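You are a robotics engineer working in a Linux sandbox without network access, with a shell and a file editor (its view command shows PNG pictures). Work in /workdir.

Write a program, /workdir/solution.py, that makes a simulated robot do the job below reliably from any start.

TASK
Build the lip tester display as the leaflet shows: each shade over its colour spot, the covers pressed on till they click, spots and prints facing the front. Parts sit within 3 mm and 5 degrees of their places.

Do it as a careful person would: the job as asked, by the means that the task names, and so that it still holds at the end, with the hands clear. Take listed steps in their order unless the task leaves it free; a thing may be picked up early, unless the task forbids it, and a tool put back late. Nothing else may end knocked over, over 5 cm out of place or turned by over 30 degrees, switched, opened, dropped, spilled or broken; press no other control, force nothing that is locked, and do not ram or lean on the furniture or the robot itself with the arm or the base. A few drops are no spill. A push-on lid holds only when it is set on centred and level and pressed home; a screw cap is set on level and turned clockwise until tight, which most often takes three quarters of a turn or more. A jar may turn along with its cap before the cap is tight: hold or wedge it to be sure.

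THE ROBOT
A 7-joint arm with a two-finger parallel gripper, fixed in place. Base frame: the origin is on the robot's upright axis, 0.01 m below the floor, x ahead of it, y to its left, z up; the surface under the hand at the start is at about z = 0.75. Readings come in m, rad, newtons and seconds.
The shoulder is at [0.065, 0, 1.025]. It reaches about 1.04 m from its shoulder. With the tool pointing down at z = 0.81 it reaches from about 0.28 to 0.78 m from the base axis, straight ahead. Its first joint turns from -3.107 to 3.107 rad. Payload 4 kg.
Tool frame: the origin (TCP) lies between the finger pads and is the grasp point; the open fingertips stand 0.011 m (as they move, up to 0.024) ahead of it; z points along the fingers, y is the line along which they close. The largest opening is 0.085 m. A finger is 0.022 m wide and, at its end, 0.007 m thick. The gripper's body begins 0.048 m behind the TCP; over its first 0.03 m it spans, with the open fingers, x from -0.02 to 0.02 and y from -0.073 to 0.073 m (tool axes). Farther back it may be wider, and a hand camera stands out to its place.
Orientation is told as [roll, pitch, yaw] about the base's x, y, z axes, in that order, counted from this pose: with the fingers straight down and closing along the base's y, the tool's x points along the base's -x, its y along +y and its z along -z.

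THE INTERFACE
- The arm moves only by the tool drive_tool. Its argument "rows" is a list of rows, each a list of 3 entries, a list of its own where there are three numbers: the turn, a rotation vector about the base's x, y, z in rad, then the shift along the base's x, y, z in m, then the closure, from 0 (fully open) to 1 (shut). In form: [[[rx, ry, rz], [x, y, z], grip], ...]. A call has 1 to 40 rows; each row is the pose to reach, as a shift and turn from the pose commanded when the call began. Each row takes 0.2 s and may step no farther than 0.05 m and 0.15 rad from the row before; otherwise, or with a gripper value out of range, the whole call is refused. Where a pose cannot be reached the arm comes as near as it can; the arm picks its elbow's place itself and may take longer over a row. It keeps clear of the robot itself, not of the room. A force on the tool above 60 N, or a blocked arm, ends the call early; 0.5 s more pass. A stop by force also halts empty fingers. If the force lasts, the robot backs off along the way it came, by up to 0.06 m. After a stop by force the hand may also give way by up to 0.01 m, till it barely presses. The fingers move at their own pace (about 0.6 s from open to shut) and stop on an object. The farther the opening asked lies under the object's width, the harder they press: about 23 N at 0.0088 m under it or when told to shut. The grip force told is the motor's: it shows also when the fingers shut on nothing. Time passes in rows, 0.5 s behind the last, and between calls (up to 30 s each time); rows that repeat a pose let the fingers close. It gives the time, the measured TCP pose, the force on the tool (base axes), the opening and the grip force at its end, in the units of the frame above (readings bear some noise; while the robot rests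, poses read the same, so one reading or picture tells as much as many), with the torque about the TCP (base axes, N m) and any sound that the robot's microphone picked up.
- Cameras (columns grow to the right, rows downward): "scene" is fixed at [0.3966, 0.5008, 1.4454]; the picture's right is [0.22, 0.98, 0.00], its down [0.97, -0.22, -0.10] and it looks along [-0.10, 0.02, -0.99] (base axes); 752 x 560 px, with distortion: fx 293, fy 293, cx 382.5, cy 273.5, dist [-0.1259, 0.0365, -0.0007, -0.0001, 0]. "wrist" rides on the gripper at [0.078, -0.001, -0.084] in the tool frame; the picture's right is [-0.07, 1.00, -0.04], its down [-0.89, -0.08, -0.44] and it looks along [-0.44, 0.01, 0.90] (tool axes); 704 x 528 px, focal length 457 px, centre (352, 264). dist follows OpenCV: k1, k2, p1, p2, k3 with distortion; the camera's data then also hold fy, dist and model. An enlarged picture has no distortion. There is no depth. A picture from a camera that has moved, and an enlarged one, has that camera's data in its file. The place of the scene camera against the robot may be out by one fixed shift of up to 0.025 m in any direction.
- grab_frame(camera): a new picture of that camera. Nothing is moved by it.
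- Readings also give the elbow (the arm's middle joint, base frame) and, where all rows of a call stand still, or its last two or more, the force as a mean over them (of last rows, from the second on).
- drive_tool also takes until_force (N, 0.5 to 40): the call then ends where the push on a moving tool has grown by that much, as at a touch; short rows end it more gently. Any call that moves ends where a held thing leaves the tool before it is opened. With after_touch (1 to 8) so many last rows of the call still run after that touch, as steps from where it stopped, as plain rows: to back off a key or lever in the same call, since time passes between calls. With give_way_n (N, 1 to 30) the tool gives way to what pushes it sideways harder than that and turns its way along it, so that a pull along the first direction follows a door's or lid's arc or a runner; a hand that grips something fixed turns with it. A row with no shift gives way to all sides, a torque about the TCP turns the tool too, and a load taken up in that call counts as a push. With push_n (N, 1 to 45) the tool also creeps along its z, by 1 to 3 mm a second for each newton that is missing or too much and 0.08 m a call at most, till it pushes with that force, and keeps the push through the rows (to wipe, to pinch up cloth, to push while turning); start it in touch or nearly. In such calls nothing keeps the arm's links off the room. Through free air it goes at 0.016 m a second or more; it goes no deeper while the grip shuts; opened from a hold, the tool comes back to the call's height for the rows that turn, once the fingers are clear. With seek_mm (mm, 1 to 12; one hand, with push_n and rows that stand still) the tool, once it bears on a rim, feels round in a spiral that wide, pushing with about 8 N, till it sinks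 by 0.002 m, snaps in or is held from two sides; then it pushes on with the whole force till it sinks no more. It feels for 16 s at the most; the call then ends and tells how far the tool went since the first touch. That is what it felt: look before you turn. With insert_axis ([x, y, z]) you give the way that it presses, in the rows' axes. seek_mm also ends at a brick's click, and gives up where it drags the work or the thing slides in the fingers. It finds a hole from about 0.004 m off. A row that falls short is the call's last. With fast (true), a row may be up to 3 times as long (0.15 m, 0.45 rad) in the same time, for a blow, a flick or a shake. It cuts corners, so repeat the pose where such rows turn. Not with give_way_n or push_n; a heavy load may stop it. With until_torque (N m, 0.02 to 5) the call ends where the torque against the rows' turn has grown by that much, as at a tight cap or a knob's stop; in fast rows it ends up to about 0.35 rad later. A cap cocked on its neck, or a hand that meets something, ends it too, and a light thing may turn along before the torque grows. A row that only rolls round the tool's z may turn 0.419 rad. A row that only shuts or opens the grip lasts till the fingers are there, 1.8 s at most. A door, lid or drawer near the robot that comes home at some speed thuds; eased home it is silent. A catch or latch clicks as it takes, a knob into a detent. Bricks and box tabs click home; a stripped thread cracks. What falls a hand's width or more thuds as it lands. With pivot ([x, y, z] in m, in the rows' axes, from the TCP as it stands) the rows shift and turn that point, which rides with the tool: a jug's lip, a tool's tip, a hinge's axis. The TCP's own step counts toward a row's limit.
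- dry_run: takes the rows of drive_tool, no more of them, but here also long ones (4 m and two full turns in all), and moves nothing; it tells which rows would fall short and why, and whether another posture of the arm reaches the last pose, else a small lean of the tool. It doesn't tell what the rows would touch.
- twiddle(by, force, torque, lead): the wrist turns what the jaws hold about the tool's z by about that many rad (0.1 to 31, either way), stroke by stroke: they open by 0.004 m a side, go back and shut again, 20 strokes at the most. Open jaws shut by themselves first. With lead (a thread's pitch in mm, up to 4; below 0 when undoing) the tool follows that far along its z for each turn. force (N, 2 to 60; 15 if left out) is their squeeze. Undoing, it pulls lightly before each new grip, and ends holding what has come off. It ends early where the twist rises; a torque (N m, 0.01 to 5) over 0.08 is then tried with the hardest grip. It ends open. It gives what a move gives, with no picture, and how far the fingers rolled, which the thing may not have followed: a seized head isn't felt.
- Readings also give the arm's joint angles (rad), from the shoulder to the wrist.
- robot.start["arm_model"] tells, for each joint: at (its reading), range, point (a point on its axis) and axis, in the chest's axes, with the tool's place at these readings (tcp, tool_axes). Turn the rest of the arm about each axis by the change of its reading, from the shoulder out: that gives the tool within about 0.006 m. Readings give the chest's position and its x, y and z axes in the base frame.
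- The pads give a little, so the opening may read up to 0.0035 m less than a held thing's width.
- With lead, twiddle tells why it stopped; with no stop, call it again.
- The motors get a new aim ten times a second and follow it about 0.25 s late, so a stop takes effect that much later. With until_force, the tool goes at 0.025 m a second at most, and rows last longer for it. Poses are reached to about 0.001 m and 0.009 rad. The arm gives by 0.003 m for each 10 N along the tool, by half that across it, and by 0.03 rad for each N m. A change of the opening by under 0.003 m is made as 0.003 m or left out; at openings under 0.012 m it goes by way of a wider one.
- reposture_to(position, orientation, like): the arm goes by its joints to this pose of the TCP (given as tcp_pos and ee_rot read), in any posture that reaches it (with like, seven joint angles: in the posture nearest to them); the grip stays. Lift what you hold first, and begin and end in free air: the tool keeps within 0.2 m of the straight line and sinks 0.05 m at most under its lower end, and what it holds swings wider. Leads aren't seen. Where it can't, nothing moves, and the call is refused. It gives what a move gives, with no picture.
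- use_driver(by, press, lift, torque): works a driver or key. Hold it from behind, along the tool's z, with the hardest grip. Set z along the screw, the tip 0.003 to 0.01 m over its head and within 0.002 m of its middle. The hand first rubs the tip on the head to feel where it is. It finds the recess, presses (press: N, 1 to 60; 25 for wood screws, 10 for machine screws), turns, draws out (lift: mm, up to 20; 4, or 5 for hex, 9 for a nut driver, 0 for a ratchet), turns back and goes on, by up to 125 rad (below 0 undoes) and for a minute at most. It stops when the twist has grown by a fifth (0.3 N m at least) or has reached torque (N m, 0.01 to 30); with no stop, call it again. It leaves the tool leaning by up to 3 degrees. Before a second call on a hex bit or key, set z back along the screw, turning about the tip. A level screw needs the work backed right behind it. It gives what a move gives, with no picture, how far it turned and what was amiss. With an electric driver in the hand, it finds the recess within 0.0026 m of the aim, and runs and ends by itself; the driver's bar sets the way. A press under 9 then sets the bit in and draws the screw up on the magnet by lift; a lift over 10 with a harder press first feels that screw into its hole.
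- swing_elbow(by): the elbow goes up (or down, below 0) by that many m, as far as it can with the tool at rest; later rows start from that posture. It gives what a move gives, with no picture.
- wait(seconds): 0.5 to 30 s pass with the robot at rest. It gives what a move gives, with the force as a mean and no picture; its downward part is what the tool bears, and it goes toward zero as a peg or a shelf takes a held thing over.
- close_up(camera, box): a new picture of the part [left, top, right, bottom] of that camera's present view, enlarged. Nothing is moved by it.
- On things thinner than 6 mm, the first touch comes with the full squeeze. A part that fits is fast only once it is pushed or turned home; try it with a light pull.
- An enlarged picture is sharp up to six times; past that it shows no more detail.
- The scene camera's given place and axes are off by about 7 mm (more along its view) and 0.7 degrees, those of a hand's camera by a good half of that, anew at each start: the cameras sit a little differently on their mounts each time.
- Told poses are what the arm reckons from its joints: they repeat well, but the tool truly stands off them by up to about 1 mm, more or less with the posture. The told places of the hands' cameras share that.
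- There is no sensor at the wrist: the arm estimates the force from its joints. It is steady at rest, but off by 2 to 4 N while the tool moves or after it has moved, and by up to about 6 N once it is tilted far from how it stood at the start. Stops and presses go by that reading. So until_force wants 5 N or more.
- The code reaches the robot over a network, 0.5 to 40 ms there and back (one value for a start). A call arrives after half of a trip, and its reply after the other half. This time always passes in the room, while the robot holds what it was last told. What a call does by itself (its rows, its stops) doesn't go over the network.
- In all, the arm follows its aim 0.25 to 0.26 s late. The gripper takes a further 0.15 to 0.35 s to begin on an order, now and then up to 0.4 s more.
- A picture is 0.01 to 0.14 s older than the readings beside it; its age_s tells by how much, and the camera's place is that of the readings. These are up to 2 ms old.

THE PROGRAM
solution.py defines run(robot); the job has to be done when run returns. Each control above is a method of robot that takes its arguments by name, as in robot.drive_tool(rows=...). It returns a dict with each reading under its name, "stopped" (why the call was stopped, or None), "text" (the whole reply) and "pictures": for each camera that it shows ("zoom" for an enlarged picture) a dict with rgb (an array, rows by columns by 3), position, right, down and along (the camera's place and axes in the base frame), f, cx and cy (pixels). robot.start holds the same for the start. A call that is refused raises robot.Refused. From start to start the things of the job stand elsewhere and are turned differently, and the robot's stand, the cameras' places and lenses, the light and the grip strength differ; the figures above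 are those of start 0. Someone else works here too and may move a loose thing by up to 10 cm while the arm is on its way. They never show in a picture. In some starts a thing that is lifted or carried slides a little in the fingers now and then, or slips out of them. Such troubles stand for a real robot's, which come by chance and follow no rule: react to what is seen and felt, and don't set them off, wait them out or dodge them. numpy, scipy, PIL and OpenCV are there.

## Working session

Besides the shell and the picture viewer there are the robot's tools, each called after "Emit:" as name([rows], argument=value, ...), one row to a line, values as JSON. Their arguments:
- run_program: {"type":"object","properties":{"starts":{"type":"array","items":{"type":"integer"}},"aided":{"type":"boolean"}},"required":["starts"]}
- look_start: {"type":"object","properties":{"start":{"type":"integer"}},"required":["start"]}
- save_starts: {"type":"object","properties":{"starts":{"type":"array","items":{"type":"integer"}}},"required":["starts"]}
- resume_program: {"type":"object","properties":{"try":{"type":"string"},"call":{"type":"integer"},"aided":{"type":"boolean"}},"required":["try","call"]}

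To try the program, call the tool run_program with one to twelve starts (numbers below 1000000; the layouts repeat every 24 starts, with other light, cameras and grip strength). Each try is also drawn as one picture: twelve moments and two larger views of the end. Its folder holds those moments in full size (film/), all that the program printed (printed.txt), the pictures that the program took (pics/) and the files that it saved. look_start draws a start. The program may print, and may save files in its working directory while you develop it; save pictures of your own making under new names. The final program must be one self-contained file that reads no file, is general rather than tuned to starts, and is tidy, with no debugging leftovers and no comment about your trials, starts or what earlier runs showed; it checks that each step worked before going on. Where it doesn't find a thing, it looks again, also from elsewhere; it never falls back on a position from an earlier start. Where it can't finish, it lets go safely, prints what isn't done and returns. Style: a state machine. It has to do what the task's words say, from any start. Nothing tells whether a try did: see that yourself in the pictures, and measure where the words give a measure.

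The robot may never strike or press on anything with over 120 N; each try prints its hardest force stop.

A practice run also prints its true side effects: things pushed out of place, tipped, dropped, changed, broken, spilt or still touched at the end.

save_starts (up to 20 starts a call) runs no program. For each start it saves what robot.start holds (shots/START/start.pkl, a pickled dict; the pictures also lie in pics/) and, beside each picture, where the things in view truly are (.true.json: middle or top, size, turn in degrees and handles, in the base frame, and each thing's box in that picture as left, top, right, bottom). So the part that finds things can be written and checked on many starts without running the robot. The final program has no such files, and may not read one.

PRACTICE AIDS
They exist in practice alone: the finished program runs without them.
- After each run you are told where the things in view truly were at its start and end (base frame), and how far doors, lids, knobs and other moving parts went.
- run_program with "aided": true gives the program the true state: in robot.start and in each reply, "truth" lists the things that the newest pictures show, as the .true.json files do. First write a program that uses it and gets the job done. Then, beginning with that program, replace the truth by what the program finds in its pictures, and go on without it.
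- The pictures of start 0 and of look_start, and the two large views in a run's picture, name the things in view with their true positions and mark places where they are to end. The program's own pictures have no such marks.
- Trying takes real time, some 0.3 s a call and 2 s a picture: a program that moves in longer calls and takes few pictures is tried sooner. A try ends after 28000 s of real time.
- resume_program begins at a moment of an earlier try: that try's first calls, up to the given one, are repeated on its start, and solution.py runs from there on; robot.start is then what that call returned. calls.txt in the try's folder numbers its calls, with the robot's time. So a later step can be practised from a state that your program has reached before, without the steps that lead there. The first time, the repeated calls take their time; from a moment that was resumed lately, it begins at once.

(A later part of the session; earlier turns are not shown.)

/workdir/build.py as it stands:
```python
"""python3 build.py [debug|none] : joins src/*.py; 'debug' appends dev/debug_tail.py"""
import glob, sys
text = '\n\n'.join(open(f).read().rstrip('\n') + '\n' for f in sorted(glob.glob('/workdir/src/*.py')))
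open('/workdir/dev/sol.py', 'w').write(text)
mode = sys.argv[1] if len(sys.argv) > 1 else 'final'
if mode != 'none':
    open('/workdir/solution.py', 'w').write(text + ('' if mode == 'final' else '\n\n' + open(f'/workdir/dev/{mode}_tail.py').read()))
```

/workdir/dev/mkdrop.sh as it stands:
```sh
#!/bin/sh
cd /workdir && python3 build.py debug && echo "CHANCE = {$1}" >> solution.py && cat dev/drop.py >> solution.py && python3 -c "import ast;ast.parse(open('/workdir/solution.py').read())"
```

```bash
cd /workdir && cat src/40_scene.py
```

```text
# ---------------------------------------------------------------- colours

def tint(rgb):
    """A colour without its brightness."""
    rgb = np.asarray(rgb, float) + 4
    return rgb / rgb.sum(-1, keepdims=True)


def pair_shades(spots, tubes):
    """For each spot the index of the tube with its shade, and how clearly (about 1) the least clear two differ."""
    spots, tubes = (np.c_[tint(rgb), 0.12 * np.log(np.sum(rgb, axis=1) + 12)] for rgb in (spots, tubes))
    order = linear_sum_assignment(((spots[:, None] - tubes) ** 2).sum(2))[1]
    steps = [a - b for a, b in itertools.combinations(np.stack([spots, tubes[order]], 1), 2)]
    return order, min((spot @ tube / (spot @ spot) for spot, tube in steps), default=1.0)


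def side_colour(part, views, solids, low, high):
    """The colour of a round part's side between two heights of its drawing, or None where no view shows it."""
    samples = []
    for view in views:
        eye = apply(inverse(part.frame), view.eye)
        if np.hypot(eye[0], eye[1]) > 0.3 * abs(eye[2]):
            points = np.array([part.point(*level(heading(eye) + side) * part.kind.tubes[0][0] + Z * z)
                               for side in (-0.6, -0.3, 0.3, 0.6) for z in np.linspace(low, high, 6)])
            samples.extend(view.colours(points)[view.sees(points, solids)])
    return np.median(samples, axis=0) if len(samples) > 8 else None


def face_colours(part, views, solids, places, normal):
    """The colours at places of a flat face in the view that shows them best, or None."""
    points, normal = np.array([part.point(*place) for place in places]), part.frame[:3, :3] @ normal
    for view in sorted(views, key=lambda v: -unit(v.eye - points.mean(0)) @ normal):
        if unit(view.eye - points.mean(0)) @ normal > 0.22 and view.sees(points, solids).all():
            return view.colours(points)
    return None


def spot_colours(bar, views, solids):
    """The colours of the spots on the bar's front: none if it is plain, None if it is not seen."""
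    places = [(x + dx, -19, z) for x in POCKETS + (-80, -40, 40, 80) for dx in (-4, 0, 4) for z in (8, 9, 10)]
    colours = face_colours(bar, views, solids, places, -Y)
    if colours is None:
        return None
    colours = np.median(colours.reshape(8, 9, 3), axis=1)
    contrast = np.linalg.norm(tint(colours[:4]) - np.median(tint(colours[4:]), axis=0), axis=1)
    return list(colours[:4]) if np.median(contrast) > 0.09 else []


def whiteness(bar, solids):
    """How far its bright top and wide pockets speak for a bar being the lipstick bar."""
    wide, narrow = (fit(Part(kind, bar.frame, bar.scale), bar.views, resting(bar, 0.001), solids, 0.002).match
                    for kind in BARS)
    points = np.array([bar.point(x, y, 18) for x in (-80, -40, 0, 40, 80) for y in (-12, 12)])
    shades = [shade for view in bar.views for shade in view.colours(points)[view.sees(points, solids)].mean(1)]
    return wide - narrow + (0.3 * np.log(np.percentile(shades, 30) / 150) if shades else 0)


def turned_over(part, axis):
    """A copy of the part, turned half round about one of its own axes through its middle."""
    return part.at(turned(part.frame, part.frame[:3, :3] @ axis * np.pi, part.centre))


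def streakiness(cup, views, solids):
    """How streaky the pictures are where the cup's wands would stick out."""
    steps = [np.zeros(1)]
    for view in views:
        across = level(heading(apply(inverse(cup.frame), view.eye)) + QUARTER)
        for z in (57, 59, 61):
            points = np.array([cup.point(*across * x + Z * z) for x in range(-10, 11)])
            seen = view.sees(points, solids + cup.solids()[:1])
            steps.append(np.abs(np.diff(np.log(view.colours(points).sum(1) + 30)))[seen[1:] & seen[:-1]])
    return np.concatenate(steps).mean()


def printed_poses(card, views, solids):
    """The card's poses with lettering high on this face: none if it is plain, None if it is not seen."""
    width, thickness, height = card.kind.solids[0].half / MM * 2
    heights = np.linspace(max(25, height * 0.6), height * 0.88, 8)
    places = [(x, -thickness / 2, z) for x in np.linspace(-0.3, 0.3, 30) * width for z in heights]
    found = []
    for trial in [card] + [turned_over(card, Y)] * (not card.upright):
        colours = face_colours(trial, views, solids, places, -Y)
        if colours is None:
            return None
        shades = np.log(colours.sum(1) + 30).reshape(-1, len(heights))
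        if np.abs(np.diff(shades, axis=0)).mean(0).max() > 0.085:
            found.append(trial.frame)
    return found


# ---------------------------------------------------------------- fitting parts as they rest

def ranked(parts):
    return sorted(parts, key=lambda part: -part.match)


def best_of(parts):
    return ranked(parts)[0]


def fit_propped(part, views, solids):
    """A fitted copy of a part that lies, maybe with one end up on something."""
    views = [view for view in views if view.frames(part.centre)]
    sizes = np.ptp(part.kind.skin, axis=0)
    if part.kind.tubes:
        tilts = [np.cross(Z, part.axis) * rise + Z * yaw for rise in (0, -0.33, 0.33) for yaw in (0, -0.25, 0.25)]
    else:
        tilts = [0 * Z] + [np.cross(Z, axis) * rise / size for axis, size in zip(part.frame[:3, :3].T, sizes)
                           for rise in (-0.048, -0.032, -0.016, 0.016, 0.032, 0.048)
                           if abs(axis[2]) < 0.7 and abs(rise) < 0.6 * size]
    ways, reach = resting(part, 0.004, 0.005, 0.2), 0.006 if part.kind.tubes else 0.012
    return best_of(fit(part.at(turned(part.frame, tilt, part.centre)), views, ways, solids, reach) for tilt in tilts)


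def fit_lying(part, views, solids):
    """A fitted copy of a lying part. Shape or colour tells its top from its foot."""
    ways, height = resting(part, 0.003, 0.004, 0.1), part.kind.height / MM

    def support(trial):
        return (trial.match - 0.5) * edge_count(trial, views, solids)

    trials = [part] + [turned_over(part, X)] * (part.kind in (LIPSTICK, *BARS))
    trials = [fit_propped(trial, views, solids) for trial in trials]
    part = max(trials, key=support) if part.kind in BARS else best_of(trials)
    if part.match < 0.3:
        return part
    if part.kind in (COVER, GLOSS):
        fit(part, views, ways, solids)
        foot, top = (side_colour(part, views, solids, z, z + 2) for z in (1, height - 3))
        if foot is not None and top is not None and (tint(top).min() < tint(foot).min()) != (part.kind is COVER):
            part = turned_over(part, X)
    elif part.kind is CUP:
        fit(part, views, ways, solids)
        other = part.at(part.seat(0, 0, 50) @ pose(axes=turn(X * np.pi)))
        part = max(part, other, key=lambda cup: streakiness(cup, views, solids))
    fit(part, views, ways, solids, 0.003)
    if part.roll:
        part.match = min(part.match, end_agreement(part, views, solids) + 0.2)
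    return part


def tipped(part, axis, moves):
    """Copies of a part tipped over the edges of its foot at both ends of an axis, so far that it moves this much."""
    half = np.linalg.norm(part.kind.solids[0].half * axis)
    for side, move in itertools.product((-1, 1), moves):
        rotvec = part.frame[:3, :3] @ np.cross(Z, axis) * side * move / max(2 * half, part.kind.height)
        yield part.at(turned(part.frame, rotvec, part.point(*axis * side * half / MM)))


def fit_standing(part, views, solids, slack):
    """A fitted copy of a standing part. A card may lean in its slot."""
    trials, ways, height = [part.at(part.frame)], resting(part, slack), part.kind.height
    if part.kind in CARDS:
        trials += tipped(part, Y, (0.004, 0.008, 0.012) if part.kind is HEADER else (0.002,))
        ways = np.vstack([ways, np.r_[-height / 2 * part.frame[:3, 1], part.frame[:3, 0]] * 0.03])
    return best_of(fit(trial, views, ways, solids, slack) for trial in trials)


def fit_askew(part, views, solids):
    """A fitted copy of a standing part whose foot may have caught on a rim, or that leans in a wide pocket."""
    ways = resting(part, 0.003, 0.003, 0.004 / np.ptp(part.kind.skin))
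    axes = map(level, np.radians(np.arange(0, 180, 30 if part.kind.tubes else 90)))
    moves = (0.005, 0.01, 0.016, 0.024) + (0.033, 0.042) * bool(part.kind.tubes)
    part = best_of(fit(trial, views, ways, solids, 0.006) for axis in axes for trial in tipped(part, axis, moves))
    if part.kind is STRIP:
        part.match = min(part.match, end_agreement(part, views, solids) + 0.2)
    return part


# ---------------------------------------------------------------- other things on the table

def textured_points(views):
    """Points in space from features that two views share."""
    sift, matcher, points = cv2.SIFT_create(700), cv2.BFMatcher(), [np.zeros((0, 3))]
    features = [(view, *sift.detectAndCompute(cv2.cvtColor(view.rgb, cv2.COLOR_RGB2GRAY), None)) for view in views]
    for (a, keys_a, marks_a), (b, keys_b, marks_b) in itertools.combinations(features, 2):
        if min(len(keys_a), len(keys_b)) < 10 or not 0.08 < np.linalg.norm(a.eye - b.eye) < 0.4:
            continue
        pairs = [m for m, n in matcher.knnMatch(marks_a, marks_b, k=2) if m.distance < 0.8 * n.distance]
        if pairs:
            ray_a = a.rays(np.array([keys_a[m.queryIdx].pt for m in pairs]))
            ray_b = b.rays(np.array([keys_b[m.trainIdx].pt for m in pairs]))
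            normal, base = np.cross(ray_a, ray_b), b.eye - a.eye
            depth = (np.cross(base, ray_b) * normal).sum(1) / np.maximum((normal ** 2).sum(1), 1e-9)
            good = (np.abs(unit(normal) @ base) < 0.0012) & (depth > 0.1) & (depth < 0.8)
            points.append((a.eye + depth[:, None] * ray_a)[good])
    return np.unique(np.vstack(points).round(3), axis=0)


def heaps_in(views, known, floor):
    """Groups of textured points that stand over the table and are not on a known solid."""
    points = textured_points(views)
    keep = points[:, 2] > floor + 0.012
    for solid in known:
        keep &= solid.distance(points) > 0.015
    labels = fclusterdata(points[keep], 0.07, 'distance') if keep.sum() > 1 else []
    return [points[keep][labels == label] for label in np.unique(labels)]


def board_through(points, floor):
    """The leaning board that most of the points lie on, or None."""
    triples = points[np.random.default_rng(0).integers(len(points), size=(300, 3))]
    normals = unit(np.cross(triples[:, 1] - triples[:, 0], triples[:, 2] - triples[:, 0]))
    on = np.abs(normals @ points.T - (normals * triples[:, 0]).sum(1, keepdims=True)) < 0.004
    on &= np.abs(np.abs(normals[:, 2:]) - 0.5) < 0.2
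    points = points[on[on.sum(1).argmax()]]
    if len(points) < 15 or np.ptp(points[:, 2]) < 0.06:
        return None
    middle = points.mean(0)
    normal = np.linalg.svd(points - middle, full_matrices=False)[2][2]
    normal *= np.sign(normal[2])
    across = unit(np.cross(Z, normal))
    up = np.cross(normal, across)
    foot = middle + up * (floor - middle[2]) / up[2]
    along = (points - foot) @ across / MM
    return box((along.min() - 30, along.max() + 30), (-10, 420), (-60, 2)).moved(pose(foot, np.c_[across, up, normal]))


def carton_under(points, floor):
    """The low carton whose print the points are, or None."""
    top = np.median(points, axis=0)
    if len(points) < 8 or top[2] > floor + 0.06:
        return None
    return rod(28, (floor - top[2]) / MM, 0).moved(pose(top))


# ---------------------------------------------------------------- the table

STANDING, LYING, ROLLED, CROSSWISE = np.eye(3), turn(Y * QUARTER), turn(X * QUARTER), turn(Z * QUARTER)
FOUND = 0.5


def tumbles(kind):
    """The attitudes in which a kind of part is looked for when it does not stand as it should."""
    if kind.tubes:
        return [LYING]
    return {PANEL: [LYING, LYING.T, STANDING], HEADER: [STANDING]}.get(kind, [STANDING, ROLLED])


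def rests(part):
    """The attitudes, with x away from the arm, in which a part may be put on the table for a new grip."""
    if part.kind in (PANEL, *CARDS):
        return []
    return [STANDING, CROSSWISE if part.kind in (CUP, *BARS) else ROLLED]


class Place:
    """Where a part may be put: its pose on a holder, or on the table, and how deep it goes in."""

    def __init__(self, holder, frame, depth=None):
        self.holder, self.local, self.depth = holder, frame, depth or 0.0
        if holder:
            self.local = inverse(holder.frame) @ frame
            self.depth = depth or max(0.0, holder.kind.height * holder.scale - self.local[2, 3])

    @property
    def frame(self):
        return self.holder.frame @ self.local if self.holder else self.local


class Scene:
    """All that is known about the table."""

    def __init__(self, base):
        self.base, self.parts, self.clutter, self.missed = base, [base], [], {}
        self.vacant, self.origins = [], []
        self.floor, self.scale = base.frame[2, 3], base.scale

    def all(self, kind):
        return [part for part in self.parts if part.kind is kind]

    @property
    def rack(self):
        return self.all(RACK)[0]

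    @property
    def leaflets(self):
        return [solid for solid in self.clutter if not solid.round]

    def lacks(self, kind):
        return len(self.all(kind)) < STOCK[kind]

    def add(self, part, holder=None):
        part.holder = holder
        self.parts.append(part)
        return part

    def group(self, part):
        """The part and all that it carries."""
        return [part] + [p for child in self.parts if child.holder is part for p in self.group(child)]

    def move(self, part, frame):
        change = frame @ inverse(part.frame)
        for member in self.group(part):
            member.frame = change @ member.frame

    def solids(self, but=()):
        return [solid for part in self.parts if part not in but for solid in part.solids()]

    def obstacles(self, but=()):
        table = Solid(pose(Z * (self.floor - 0.1)), (3, 3, 0.1))
        return [*self.solids(but), *self.clutter, *itertools.chain(*self.missed.values()), table]

    def holder_of(self, part):
        """The base, rack or tray that a part stands on, or None."""
        return next((holder for holder in self.parts if holder.kind in (BASE, RACK, TRAY)
                     and holder.solids()[0].distance(np.r_[part.centre[:2], holder.centre[2]]) < 0), None)

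    def forget(self, part):
        self.parts = [other for other in self.parts if other not in self.group(part)]

    def miss(self, part):
        """Forgets a part that is not seen any more. The arm keeps clear of its place till it turns up."""
        self.missed[part.kind] = part.solids()
        self.forget(part)

    def lift(self, part):
        """Notes that a part has left its place, and gives that place."""
        if not part.holder:
            self.vacant += [part.point(x, 0, 0) for x in (-60, 0, 60)] if part.kind in BARS else [part.centre]
        origin, part.holder = Place(part.holder, part.frame), None
        self.origins.append((part.kind, origin))
        return origin

    def stops(self, part):
        """Places where a part can be put down for a new grip."""
        feet = [(self.rack, (0, y, 5), yaw) for kind, y, yaw in RACK_SLOTS if kind is part.kind]
        feet += [(self.base, foot, 0.0) for kind, foot in BASE_SLOTS if kind is part.kind and not kind.tubes]
        slots = [Place(holder, holder.seat(*foot, yaw + half)) for holder, foot, yaw in feet for half in (0, np.pi)]
        spots = [Place(None, self.laid(part.kind, turn(Z * heading(spot - SHOULDER)) @ rest, spot, self.floor).frame)
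                 for spot in self.vacant for rest in rests(part)]
        others = [solid for other in self.parts if other is not part for solid in other.solids()] + self.clutter

        def free(place):
            skin = part.at(place.frame).skin()
            skin = skin[skin[:, 2] > self.floor + 0.035] if place.holder else skin
            return all(solid.distance(skin).min() > (0.002 if place.holder else 0.025) for solid in others)

        def remoteness(place):
            return np.hypot(np.linalg.norm(place.frame[:2, 3]) - 0.55, 0.1 * (heading(place.frame[:2, 3]) - 0.7))

        return [place for places in (slots, spots) for place in sorted(filter(free, places), key=remoteness)[:10]]

    def stands(self, part):
        """Places where a part that has tumbled can be turned: a panel flat on the base, a bar or the strip on end."""
        if part.upright or part.kind not in (PANEL, *BLOCKS):
            return []
        if part.kind is PANEL:
            face, spots = LYING if part.frame[2, 0] < 0 else LYING.T, [self.base.point(x, 0, 24) for x in (-22, 22)]
            return [Place(self.base, self.laid(PANEL, turn(Z * yaw) @ face, spot, spot[2]).frame)
                    for spot in spots for yaw in np.arange(12) * np.pi / 6]
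        feet = self.stops(part) if part.kind is STRIP else [
            Place(self.base, self.base.seat(0, 33, 24, yaw)) for yaw in np.arange(8) * np.pi / 4]
        ends = [self.laid(part.kind, end, np.zeros(2), 0).frame for end in (LYING, LYING.T)]
        return [Place(foot.holder, foot.frame @ end, foot.depth) for foot in feet for end in ends]

    def laid(self, kind, attitude, spot, height):
        """A part that rests in this attitude on a surface, with its middle over a spot."""
        part = Part(kind, pose(axes=attitude), self.scale)
        return part.at(pose(np.r_[spot[:2] - part.centre[:2], height - part.skin()[:, 2].min()], attitude))

    def places(self, kind, chart, count, attitude, height, by_colour=False):
        """The likeliest places of a kind of thing at a height (mm) over the table that no known part takes up."""
        yaws, solids = np.arange(0, 2 * np.pi, 2.5 * chart.cell / np.ptp(kind.skin, axis=0).max()), self.solids()
        if kind.tubes:
            yaws = [0.0] if attitude is STANDING else np.radians(np.arange(0, 360 if kind is LIPSTICK else 180, 12))
        model = self.laid(kind, attitude, np.zeros(2), self.floor + height * MM * self.scale)
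        places = chart.search(model, yaws, 2 * count + 100, by_colour)
        return itertools.islice((place for place in places if not self.taken(place, solids)), count)

    def standing(self, kind, chart, count):
        """Candidates for a thing that stands or is back where it was taken, fitted to the views, the best first."""
        heights = {COVER: (14, 0, 24), GLOSS: (5,), PANEL: (5,), HEADER: (5,), STRIP: (5,)}.get(kind, (0,))
        guesses = [Part(kind, origin.frame, self.scale) for lifted, origin in self.origins if lifted is kind]
        guesses += [part for height in heights for part in self.places(kind, chart, count, STANDING, height)]
        solids = self.solids()
        return ranked(fit(part, chart.views, resting(part, 0.003), solids) for part in guesses)

    def tumbled(self, kind, chart):
        """Candidates for a part that lies or leans, fitted to the chart's views, the best first."""
        heights = (3, 12, 24, 62, 102) if kind.tubes else (0, 12, 24, 36, 48)
        mouths = [Part(kind, shifted(origin.frame, Z * (origin.depth - 0.005)), self.scale)
                  for lifted, origin in self.origins if lifted is kind is PANEL and origin.depth]
        guesses = [leaning for part in mouths for leaning in tipped(part, X, np.arange(0.02, 0.07, 0.01))]
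        solids = self.solids()
        for options in itertools.product(tumbles(kind), heights, {False, bool(kind.tubes)}):
            places = list(self.places(kind, chart, 40 if kind.tubes else 4, *options))
            guesses += places[:3] + ranked(fit(part, chart.views, resting(part, 0.003, 0.004, 0.1), solids)
                                           for part in places[3:])[:2]

        def evidence(part):
            count = edge_count(part, chart.views, solids)
            return part.match * count / (count + 60)

        return sorted((fit_lying(part, chart.views, solids) for part in guesses), key=evidence, reverse=True)

    def taken(self, part, solids):
        """Whether the part would be sunk into the table, or the middle of what shows of it into a solid."""
        room = 0.6 * part.kind.solids[0].half.min()
        middle = part.point(0, 0, 32) if part.kind is STRIP and part.upright else part.centre
        return part.skin()[:, 2].min() < self.floor - 0.005 or any(
            np.linalg.norm(s.centre - middle) < s.radius + room and s.distance(middle) < room for s in solids)

    def adopt(self, candidates, count):
        """Adds the best of the candidates that keep clear of each other, up to a count."""
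        added = []
        for part in ranked(candidates):
            if len(added) < count and part.match > FOUND and not self.taken(part, self.solids()):
                added.append(self.add(part))
        return added
```

```bash
cd /workdir && cat src/30_vision.py; cat dev/debug_tail.py; cat dev/drops.py
```

```text
# ---------------------------------------------------------------- pictures

BLUISH = unit([-0.4, -0.3, 1])


class View:
    """A picture of the wrist camera. The mount is the correction of the camera's told pose, shared by all views."""

    def __init__(self, picture, mount, blockers=()):
        axes = np.array([picture['right'], picture['down'], picture['along']]).T
        self.told = pose(picture['position'], turn(rotvec_of(axes)))
        self.mount, self.blockers = mount, list(blockers)
        self.focal, self.middle = picture['f'], np.array([picture['cx'], picture['cy']]) - 0.5
        self.rgb = np.asarray(picture['rgb'])
        self.size = np.array(self.rgb.shape[1::-1])
        self.tones = cv2.GaussianBlur(np.sqrt(self.rgb.astype(np.float32) + 6) * 16, (0, 0), 0.7)
        self.grain = np.median(np.linalg.norm(self.tones[::4, 2::4] - self.tones[::4, :-2:4], axis=2)) / 2

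    @property
    def frame(self):
        return self.told @ self.mount

    @property
    def eye(self):
        return self.frame[:3, 3]

    def project(self, points):
        local = apply(inverse(self.frame), points)
        return local[..., :2] / np.maximum(local[..., 2:], 1e-3) * self.focal + self.middle

    def rays(self, pixels):
        return unit(np.c_[(pixels - self.middle) / self.focal, np.ones(len(pixels))] @ self.frame[:3, :3].T)

    def frames(self, points, border=4):
        pixels = self.project(points)
        return np.all((pixels > border) & (pixels < self.size - 1 - border), -1)

    def sees(self, points, solids=(), own=()):
        """Which points are in the picture and hidden by nothing known."""
        return self.frames(points) & in_sight(points, self.eye, [(own, -0.0007), (solids, 0), (self.blockers, 0.0007)])

    def colours(self, points):
        pixels = self.project(points).astype(np.float32).reshape(-1, points.shape[-2], 2)
        found = cv2.remap(self.rgb, pixels, None, cv2.INTER_LINEAR, borderMode=cv2.BORDER_REPLICATE)
        return found.reshape(points.shape).astype(float)

    def edges_near(self, points, directions, reach):
        """Looks across each model edge. Gives the pixels found, the normals, the offsets and the strengths."""
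        pixels = self.project(points)
        along = unit(self.project(points + directions * 1e-4) - pixels)
        across = along[:, ::-1] * [-1, 1]
        span = int(np.ceil(max(2.5, reach * self.focal / np.linalg.norm(points.mean(0) - self.eye))))
        steps = np.arange(-span - 2, span + 3)
        grid = (pixels[:, None, None] + steps[:, None] * across[:, None, None]
                + np.arange(-2, 3)[:, None, None] * along[:, None, None]).astype(np.float32)
        patch = cv2.remap(self.tones, grid.reshape(-1, len(steps), 2), None, cv2.INTER_LINEAR,
                          borderMode=cv2.BORDER_REPLICATE).reshape(len(points), 5, len(steps), 3)
        profile = patch.mean(1)
        slope = np.linalg.norm(profile[:, 2:] - profile[:, :-2], axis=2) / 2
        askew = np.linalg.norm(patch[:, 3] - patch[:, 1], axis=2)[:, 2:-2] / 2
        here = slope[:, 1:-1]
        peaks = np.where((here >= slope[:, :-2]) & (here >= slope[:, 2:]) & (askew < 0.5 * here + self.grain), here, 0)
        best = (np.sqrt(peaks) * np.exp(-0.5 * (steps[2:-2] / span) ** 2)).argmax(1)
        rows = np.arange(len(points))
        before, top, after = (slope[rows, best + k] for k in range(3))
        curvature = np.minimum(before - 2 * top + after, -1e-6)
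        offset = steps[best + 2] + np.clip((before - after) / curvature / 2, -0.5, 0.5)
        return pixels + offset[:, None] * across, across, offset, peaks[rows, best] / (1.2 + 1.5 * self.grain)

    def from_above(self, corner, cell, size, ignored):
        """The picture laid on the level plane through the corner of a grid, and where it shows nothing ignored."""
        local = inverse(self.frame)
        plane = np.c_[local[:3, 0] * cell, local[:3, 1] * cell, apply(local, corner)]
        warp = np.array([[self.focal, 0, self.middle[0]], [0, self.focal, self.middle[1]], [0, 0, 1]]) @ plane
        valid = np.zeros(self.rgb.shape[:2], np.uint8)
        valid[4:-4, 4:-4] = 1
        for solid in [*self.blockers, *ignored]:
            points = Solid(solid.frame, solid.half + 0.003).surface(0.05)
            points = points[np.minimum(apply(local, points), points - corner)[:, 2] > 0.02]
            if len(points):
                cv2.fillConvexPoly(valid, cv2.convexHull(self.project(points).astype(np.int32)), 0)
        blur = 0.4 * cell * self.focal / (self.eye[2] - corner[2])
        tones = cv2.GaussianBlur(self.tones, (0, 0), blur) if blur > 0.5 else self.tones
        flags = cv2.INTER_LINEAR | cv2.WARP_INVERSE_MAP
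        return cv2.warpPerspective(tones, warp, size, flags=flags), cv2.warpPerspective(valid, warp, size, flags=flags)


def in_sight(points, eye, groups):
    """Which points the eye can see past groups of (solids, margin)."""
    clear = np.ones(len(points), bool)
    middle = points.mean(0)
    spread, way = np.linalg.norm(points - middle, axis=1).max(), unit(eye - middle)
    for solids, margin in groups:
        for solid in solids:
            offset = solid.centre - middle
            if offset @ offset - (offset @ way) ** 2 < (solid.radius + spread + 0.004) ** 2:
                clear &= ~solid.hides(points, eye, margin)
    return clear


def freedom(shifts=(), turns=()):
    """The ways in which a fit may move a part, each as long as it is likely to be."""
    return np.array([np.r_[v, 0, 0, 0] for v in shifts] + [np.r_[0, 0, 0, v] for v in turns])


def resting(part, slack=0.005, rise=0.0003, lean=0.0):
    """The freedom of a part that rests on something."""
    return freedom([X * slack, Y * slack, Z * rise], [Z * slack / np.ptp(part.kind.skin) * 3, X * lean, Y * lean])


def edge_equations(part, view, points, directions, reach):
    """For each edge found: its place, the gradient and size of its miss, and its weight."""
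    places = apply(part.frame, points * part.scale)
    pixels, across, _, strength = view.edges_near(places, directions @ part.frame[:3, :3].T, reach)
    normals = unit(np.cross(view.rays(pixels), view.rays(pixels + across[:, ::-1] * [-1, 1])))
    noise = np.hypot(0.0003, 0.7 * np.linalg.norm(places.mean(0) - view.eye) / view.focal)
    weight = np.clip(strength - 0.8, 0, 1) * min(1.0, 30 / len(points)) / noise ** 2
    return places, normals, ((places - view.eye) * normals).sum(1), weight


def visible_edges(part, views, solids):
    found, own = [], part.solids()
    for view in views:
        points, directions = part.edges(view.eye)
        places = apply(part.frame, points * part.scale)
        if view.frames(places).sum() >= 8:
            seen = view.sees(places, solids, own)
            if seen.sum() >= 8:
                found.append((view, points[seen], directions[seen]))
    return found


def edge_count(part, views, solids):
    return sum(len(points) for _, points, _ in visible_edges(part, views, solids))


def agreement(part, sightings):
    """The share of the part's visible edges that the pictures bear out."""
    marks = [np.zeros(4)]
    for view, points, directions in sightings:
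        places = apply(part.frame, points * part.scale)
        _, _, offset, strength = view.edges_near(places, directions @ part.frame[:3, :3].T, 0.001)
        near = np.abs(offset) < max(1.2, 0.0011 * view.focal / np.linalg.norm(places.mean(0) - view.eye))
        marks.append(near * np.clip(strength - 0.5, 0, 1))
    return np.concatenate(marks).mean()


def fit(part, views, ways, solids=(), reach=0.004, sizing=0.0, mounting=0.0):
    """Moves a part until its edges lie on those in the pictures, and notes how well they then agree.

    With sizing its scale is fitted too, with mounting the camera's mount.
    """
    total = np.zeros(len(ways) + 7)
    reaches = [r for r in (0.016, 0.012, 0.008, 0.006, 0.004, 0.003, 0.002, 0.0015, 0.001) if r <= reach]
    sightings = visible_edges(part, views, solids)
    for span in reaches if sightings else ():
        rows, misses, weights, centre = [], [], [], part.centre
        for view, points, directions in sightings:
            places, normals, miss, weight = edge_equations(part, view, points, directions, span)
            camera = view.frame[:3, :3]
            rows.append(np.c_[np.c_[normals, np.cross(places - centre, normals)] @ ways.T,
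                              ((places - part.frame[:3, 3]) * normals).sum(1) * sizing,
                              -normals @ camera * 0.004 * mounting,
                              -np.cross(places - view.eye, normals) @ camera * 0.008 * mounting])
            misses.append(miss)
            weights.append(weight)
        rows, misses, weights = np.vstack(rows), np.concatenate(misses), np.concatenate(weights)
        step = np.zeros(len(total))
        for softness in (1.0, 0.6, 0.4, 0.4):
            trust = weights / (1 + ((misses + rows @ step) / (softness * span)) ** 2) ** 2
            step = -np.linalg.solve((rows.T * trust) @ rows + np.eye(len(total)), (rows.T * trust) @ misses + total)
        total += step
        motion = step[:-7] @ ways
        part.frame = shifted(turned(part.frame, motion[3:], centre), motion[:3])
        part.scale *= 1 + step[-7] * sizing
        if mounting:
            mount = views[0].mount
            mount[:] = mount @ pose(step[-6:-3] * 0.004 * mounting, turn(step[-3:] * 0.008 * mounting))
    part.match = agreement(part, visible_edges(part, views, solids) if reach > 0.002 else sightings)
    return part


def end_agreement(part, views, solids):
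    """The agreement of only those edges that run across the part's length."""
    length = np.ptp(part.kind.skin, axis=0).argmax()
    return agreement(part, [(view, points[across], directions[across])
                            for view, points, directions in visible_edges(part, views, solids)
                            for across in [np.abs(directions[:, length]) < 0.1] if across.any()])


def firmness(tube, view):
    """How well the view bears out that a held tube's ends are still where they were when it was taken."""
    return end_agreement(fit(tube.at(tube.frame), [view], freedom(np.eye(3) * 0.0005), reach=0.0015), [view], ())


class Chart:
    """The directions of edges on level planes, averaged over views, in which parts are searched by template."""

    def __init__(self, views, low, high, cell, ignored=()):
        self.views, self.low, self.cell, self.ignored = views, np.array(low[:2], float), cell, ignored
        self.size = tuple(int(n) for n in np.ceil((np.array(high[:2]) - self.low) / cell))
        self.layers = {}

    def pictures(self, height):
        return (view.from_above(np.r_[self.low, height], self.cell, self.size, self.ignored) for view in self.views)

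    def layer(self, height):
        key = round(height / 0.002)
        if key not in self.layers:
            total, count = 0, 0
            for view, (tones, valid) in zip(self.views, self.pictures(height)):
                dx, dy = (cv2.Sobel(tones, cv2.CV_32F, i, 1 - i, scale=1 / 8) for i in (1, 0))
                xx, yy, xy = (np.einsum('ijk,ijk->ij', a, b) for a, b in ((dx, dx), (dy, dy), (dx, dy)))
                valid = cv2.erode(valid, np.ones((3, 3))).astype(np.float32)
                total = total + np.dstack([xx - yy, 2 * xy]) * (valid / (xx + yy + (3 + view.grain) ** 2))[..., None]
                count = count + valid
            self.layers[key] = (total / (count + 0.3)[..., None]).astype(np.float32)
        return self.layers[key]

    def outline_scores(self, part, yaws):
        """For each yaw, how well the part's level edges fit at each cell."""
        points, directions = part.edges(Z * 100)
        places, directions = apply(part.frame, points * part.scale), directions @ part.frame[:3, :3].T
        keep = (np.abs(directions[:, 2]) < 0.1) & (places[:, 2] > part.skin()[:, 2].min() + 0.003)
        places, directions = places[keep], directions[keep]
        half = int(np.linalg.norm(places[:, :2], axis=1).max() / self.cell) + 2
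        heights = places[:, 2].round(4)
        layers = {h: cv2.copyMakeBorder(self.layer(h), *[half] * 4, cv2.BORDER_CONSTANT) for h in set(heights)}
        for yaw in yaws:
            cells = np.round((places @ turn(Z * yaw).T)[:, :2] / self.cell).astype(int) + half
            angle = 2 * (np.arctan2(directions[:, 1], directions[:, 0]) + yaw)
            score = 0
            for height, layer in layers.items():
                template, mine = np.zeros((2 * half + 1, 2 * half + 1, 2), np.float32), heights == height
                np.add.at(template, (cells[mine, 1], cells[mine, 0]), -np.c_[np.cos(angle), np.sin(angle)][mine])
                score = score + cv2.matchTemplate(layer, template / len(places), cv2.TM_CCORR)
            yield score

    def stripe_scores(self, part, yaws):
        """For each yaw, how far a patch the size of the lying tube stands out in colour from all round it."""
        tones, valid = zip(*self.pictures(part.centre[2]))
        tones = sum(t * v[..., None] for t, v in zip(tones, valid)) / np.maximum(sum(valid), 1)[..., None]
        tones -= 0.8 * tones.mean(2, keepdims=True)
        length, radius = np.array([part.kind.height / 2, part.kind.solids[0].half[0]]) * part.scale / self.cell
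        half = int(length + 2 * radius)
        y, x = np.mgrid[-half:half + 1, -half:half + 1]
        covered = cv2.erode(np.uint8(sum(valid) > 1), np.ones((half, half)))
        for yaw in yaws:
            along, across = (x * np.cos(yaw) + y * np.sin(yaw)) / length, (y * np.cos(yaw) - x * np.sin(yaw)) / radius
            middle = (np.abs(along) < 0.8) & (np.abs(across) < 0.8)
            around = [(np.abs(along) < 0.8) & (np.abs(across - side) < 0.35) for side in (-1.45, 1.45)]
            around += [(np.abs(along - side) < 0.15) & (np.abs(across) < 0.8) for side in (-1.15, 1.15)]
            steps = np.array([cv2.filter2D(tones, -1, middle / middle.sum() - patch / patch.sum()) for patch in around])
            steps = (steps * (BLUISH if part.kind is COVER else unit(steps.sum(0)))).sum(3)
            yield covered * (steps[:2].min(0) + steps.min(0))

    def search(self, part, yaws, count, by_colour=False):
        """The best places for a part whose middle is at x = y = 0, as copies of it, shifted and turned about z."""
        best, best_yaw = np.zeros(self.size[::-1], np.float32), np.zeros(self.size[::-1])
        scores = self.stripe_scores if by_colour else self.outline_scores
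        for yaw, score in zip(yaws, scores(part, yaws)):
            best_yaw[score > best] = yaw
            best = np.maximum(best, score)
        found = []
        for _ in range(count):
            _, score, _, (i, j) = cv2.minMaxLoc(best)
            if score <= 0:
                break
            place = np.r_[self.low + np.array([i, j]) * self.cell, 0]
            found.append(part.at(pose(place, turn(Z * best_yaw[j, i])) @ part.frame))
            found[-1].match = score
            cv2.circle(best, (i, j), int(0.012 / self.cell), 0, -1)
        return found
import time, pickle, sys, traceback
np.set_printoptions(precision=1, suppress=True, linewidth=200)
_log = open('log.txt', 'w')
_S = {'truth': [], 't': 0, 'pic': 0, 'n': 0}
def LOG(*a):
    print('%4d %4d' % (_S['n'], _S['t']), *a, file=_log, flush=True)
class _Robot:
    def __init__(s, r): s.r, s.start, s.Refused = r, r.start, r.Refused; _S['truth'] = r.start.get('truth') or []
    def __getattr__(s, name):
        def call(**kw):
            _S['n'] += 1
            r = getattr(s.r, name)(**kw)
            if r.get('pictures'): _S['truth'] = r.get('truth') or []; _S['picture'] = list(r['pictures'].values())[0]
            _S['t'] = r.get('time_s', _S['t'])
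            if (r.get('stopped') and 'until_force' not in kw) or 'out of reach' in r['text'] or r.get('heard'):
                LOG('   !!', name, r.get('stopped'), r.get('heard'), 'SHORT' * ('out of reach' in r['text']), r.get('joint angles'))
            return r
        return call
_NAMES = {'side panel': 'stepped side panel', 'lipstick': 'matt lipstick', 'lip gloss': 'sealed lip gloss', 'cover': 'lipstick cover'}
def _err(part, axes=np.eye(3)):
    T = [t for t in _S['truth'] if t['name'] == _NAMES.get(part.kind.name, part.kind.name)]
    if not T: return '-'
    t = min(T, key=lambda t: np.linalg.norm(t['centre'] - part.centre))
    return 'err%s yaw %s tilt %s' % ((part.centre - t['centre']) @ axes * 1e3, '-' if part.kind.tubes else '%.1f' % np.degrees(wrap(heading(part.frame[:3, 0]) - np.radians(t['yaw']))), t['tilt'])
def _wrap(cls, name, after):
    f = getattr(cls, name)
    def g(self, *a, **k):
        r = f(self, *a, **k); after(self, r, *a, **k); return r
    g.__name__ = name; setattr(cls, name, g)
_wrap(Scout, 'refit', lambda s, r, part, views, *a, **k: LOG('  refit', [n for n in (sys._getframe(2).f_code.co_name, sys._getframe(3).f_code.co_name) if n != 'glance'][0], part.kind.name, 'lying' * (not part.upright), len(views), '%.2f' % r.match, 'd', (r.centre - part.centre) * 1e3, _err(r)))
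_wrap(Scout, 'study', lambda s, r, part: LOG('  study', part.kind.name, part.centre * 1e3, None if part.colour is None else np.round(part.colour, 3).tolist(), _err(part)))
_wrap(Scout, 'find_base', lambda s, r: LOG('base %.2f scale %.3f' % (s.scene.base.match, s.scene.scale), _err(s.scene.base)))
def _chosen(s, r):
    t = s.transfer
    if r == s.approach: LOG('CHOOSE', t.part.kind.name, s.seat.foot, 'parking' * s.parking, 'cost %.1f' % t.cost, 'width %.0f' % (t.grip.width * 1e3), 'tilt %.0f' % np.degrees(between(t.grip.frame[:3, 2], -Z)), t.grip.frame[:3, 3] * 1e3, 'lean %.0f' % np.degrees(between(t.release[:3, 2], Z)))
_wrap(Job, 'choose', _chosen)
_wrap(Job, 'pick', lambda s, r: LOG('  picked gap %.1f' % (s.arm.gap * 1e3), 'q', np.array(s.arm.joints), 'F', s.arm.force))
_wrap(Job, 'put_back', lambda s, r: LOG('NOTE PUT BACK'))
_wrap(Scout, 'calibrate', lambda s, r: LOG('calib %.2f scale %.3f' % (s.scene.base.match, s.scene.scale), len(s.scene.base.views), _err(s.scene.base), s.mount[:3, 3] * 1e3, rotvec_of(s.mount) * 1e3, 'clutter', ''.join('Bo'[c.round] for c in s.scene.clutter)))
def _after(s, r, trouble, state):
    LOG('TROUBLE', state.__name__, trouble, '->', r and r.__name__, 'tcp', s.arm.frame[:3, 3] * 1e3, 'gap %.1f' % (s.arm.gap * 1e3))
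_wrap(Job, 'after', _after)
def _over(s, r, place, *a):
    LOG('  look_over', len(r), [(t['name'][-9:], np.round(np.array(t['centre']) * 1e3).astype(int).tolist(), t['yaw'], t['tilt']) for t in _S['truth'] if t.get('tilt', 0) > 5])
_wrap(Scout, 'look_over', _over)
_align = Job.align
def align(s):
    try: return _align(s)
    finally:
        part = s.transfer.part; view = View(_S['picture'], s.scout.mount, [x.moved(s.arm.frame) for x in finger_solids(s.arm.gap)])
        LOG('  in hand: belief', _err(part), 'firm %.2f' % firmness(part, view) if part.kind.tubes else '', 'lying' * int(s.origin.frame[2, 2] < .9))
Job.align = align
_insert = Job.insert
def insert(s):
    _S['home'] = s.transfer.release @ inverse(s.transfer.part.frame) @ s.arm.frame
    try: return _insert(s)
    finally: LOG('   down', (s.arm.frame - _S['home'])[:3, 3] * 1e3, 'F', s.arm.force, 'q', np.array(s.arm.joints))
Job.insert = insert
_seek = Arm.seek
def seek(s): LOG('   seek', (s.frame - _S['home'])[:3, 3] * 1e3); _seek(s)
Arm.seek = seek
_wrap(Job, 'slide', lambda s, r: LOG('NOTE slide', s.stroke.holder.kind.name, len(s.stroke.frames) - 1, 'from home', np.array(apart(s.stroke.holder.frame, s.homes.get(s.stroke.holder, s.stroke.holder.frame))) * [1e3, 57.3]))
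_wrap(Job, 'drag', lambda s, r: LOG('NOTE drag', s.part.kind.name, s.stroke.travel * 1e3))
_wrap(Job, 'straighten', lambda s, r: r == s.release and LOG('NOTE again'))
_follow = Scout.follow
def follow(s, h, views):
    f = h.frame; _follow(s, h, views); d = np.array(apart(f, h.frame)) * [1e3, 57.3]
    if d[0] > 3: LOG('NOTE follow', h.kind.name, d)
Scout.follow = follow
_wrap(Scene, 'forget', lambda s, r, p: sys._getframe(2).f_code.co_name != 'confirm' and LOG('NOTE forget', p.kind.name, p.centre * 1e3, '%.2f' % p.match))
_wrap(Job, 'plan_regrip', lambda s, r, pairs: LOG('NOTE regrip', r, r and s.place.frame[:3, 2:].T.ravel() * [1, 1, 1, 1e3, 1e3, 1e3]))
_pair = pair_shades
def pair_shades(a, b):
    r = _pair(a, b)
    if len(a) == 4: LOG('NOTE' * int(r[1] < .5), 'clear %.2f' % r[1])
    return r
_white = whiteness
def whiteness(*a):
    r = _white(*a); LOG('NOTE' * int(abs(r) < .15), 'white %.2f' % r); return r
_choose = Job.choose
def choose(s):
    sc = s.scene; ix = lambda p: sc.parts.index(p) if p in sc.parts else None
    _S.setdefault('states', {})[_S['n']] = dict(parts=[(p.kind.name, p.frame, p.colour, ix(p.holder)) for p in sc.parts], clutter=[(c.frame, c.half, c.round) for c in sc.clutter],
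        vacant=list(sc.vacant), floor=sc.floor, scale=sc.scale, mount=s.scout.mount.copy(), seats=[ix(x.part) for x in s.seats], homes={ix(h): f for h, f in s.homes.items()}, opening=s.arm.opening, tool=s.arm.frame)
    pickle.dump(_S['states'], open('states.pkl', 'wb'))
    return _choose(s)
Job.choose = choose
def _verdict(robot):
    T = robot.grab_frame(camera='scene').get('truth')
    if not T: return
    b = [t for t in T if t['name'] == 'display base'][0]; k = max(b['size']) / 0.230
    base = Part(BASE, pose(np.array(b['centre']) - Z * 0.012 * k, turn(Z * np.radians(b['yaw']))), k); out = []
    for seat in itertools.chain(*leaflet(base)):
        p = seat.filled; C = [t for t in T if t['name'] == _NAMES.get(p.kind.name, p.kind.name)]
        if not C: continue
        t = min(C, key=lambda t: np.linalg.norm(t['centre'] - p.centre)); e = (t['centre'] - p.centre) @ base.frame[:3, :3] * 1e3
        yaw = 0 if p.kind.tubes else np.degrees(wrap(np.radians(t['yaw'] - b['yaw'])))
        if (np.linalg.norm(e) > 2.2 or abs(yaw) > 2 or t['tilt'] > 1) and not (p.kind is COVER and np.linalg.norm(e) > 20): out.append('%s%s y%.0f t%d' % (p.kind.name, e, yaw, t['tilt']))
    LOG('NOTE VERDICT', out or 'all within 2.2 mm')
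def run(robot):
    import resource
    t0 = time.time()
    try: Job(_Robot(robot)).run()
    except Exception: LOG(traceback.format_exc()); print(traceback.format_exc()[-400:])
    _verdict(robot)
    LOG('real', int(time.time() - t0), 'cpu', int(time.process_time()), 'MB', resource.getrusage(0).ru_maxrss // 1000)
"""outcome of each drop or slip in the given runs"""
import sys,re,os
for d in sys.argv[1:]:
    if not os.path.exists(d+'/log.txt'): continue
    L=[l.rstrip() for l in open(d+'/log.txt')]; out=[]
    for i,l in enumerate(L):
        m=re.search(r'TROUBLE \w+ the (.*) slipped out',l)
        if not m: continue
        k=m.group(1); n=int(l[:4]); real='DROP' not in L[i-2]; res='END'; ev=''
        name={'lipstick':' lipstick','lip gloss':'lip gloss'}.get(k,k[-9:]); at=''
        for x in L[i+1:]:
            if 'slipped out' in x: res='ok?'; break
            if 'look_over' in x and not at: at=''.join(re.findall(r"'%s', (\[[^\]]*\])"%name,x)).replace(' ','') or '-'
            if 'GIVEUP '+k in x: res='FAIL'; break
            if 'NOTE drag' in x: ev+='d'
            if 'regrip True' in x: ev+='r'
            if 'regrip False' in x: ev+='x'
            if re.search(r'follow display base  1\d',x) and ev[-1:]!='S': ev+='S'
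            if 'CHOOSE' in x and 'CHOOSE '+k+' (' not in x or 'VERDICT all' in x: res='ok'; break
        out.append(f"{'REAL '*real}{k}@{n}{at} {ev} {res}")
    if out: print(d.split('/')[-1],'; '.join(out))
```

```bash
cd /workdir && sh dev/mkdrop.sh "PANEL:.5, LIPSTICK_BAR:.6, GLOSS_BAR:.6, LIPSTICK:1, GLOSS:1, COVER:1, CUP:1, STRIP:1, HEADER:1, 'rows':[-1]" && tail -5 solution.py
```

```text
            LOG('NOTE DROP rise', k * 9, 'gap %.1f' % (arm.gap * 1e3))
        hover, s.hover = s.hover, None
        s.scout.moving(go); s.hover = hover
    return _rise(s)
Job.rise = rise
```

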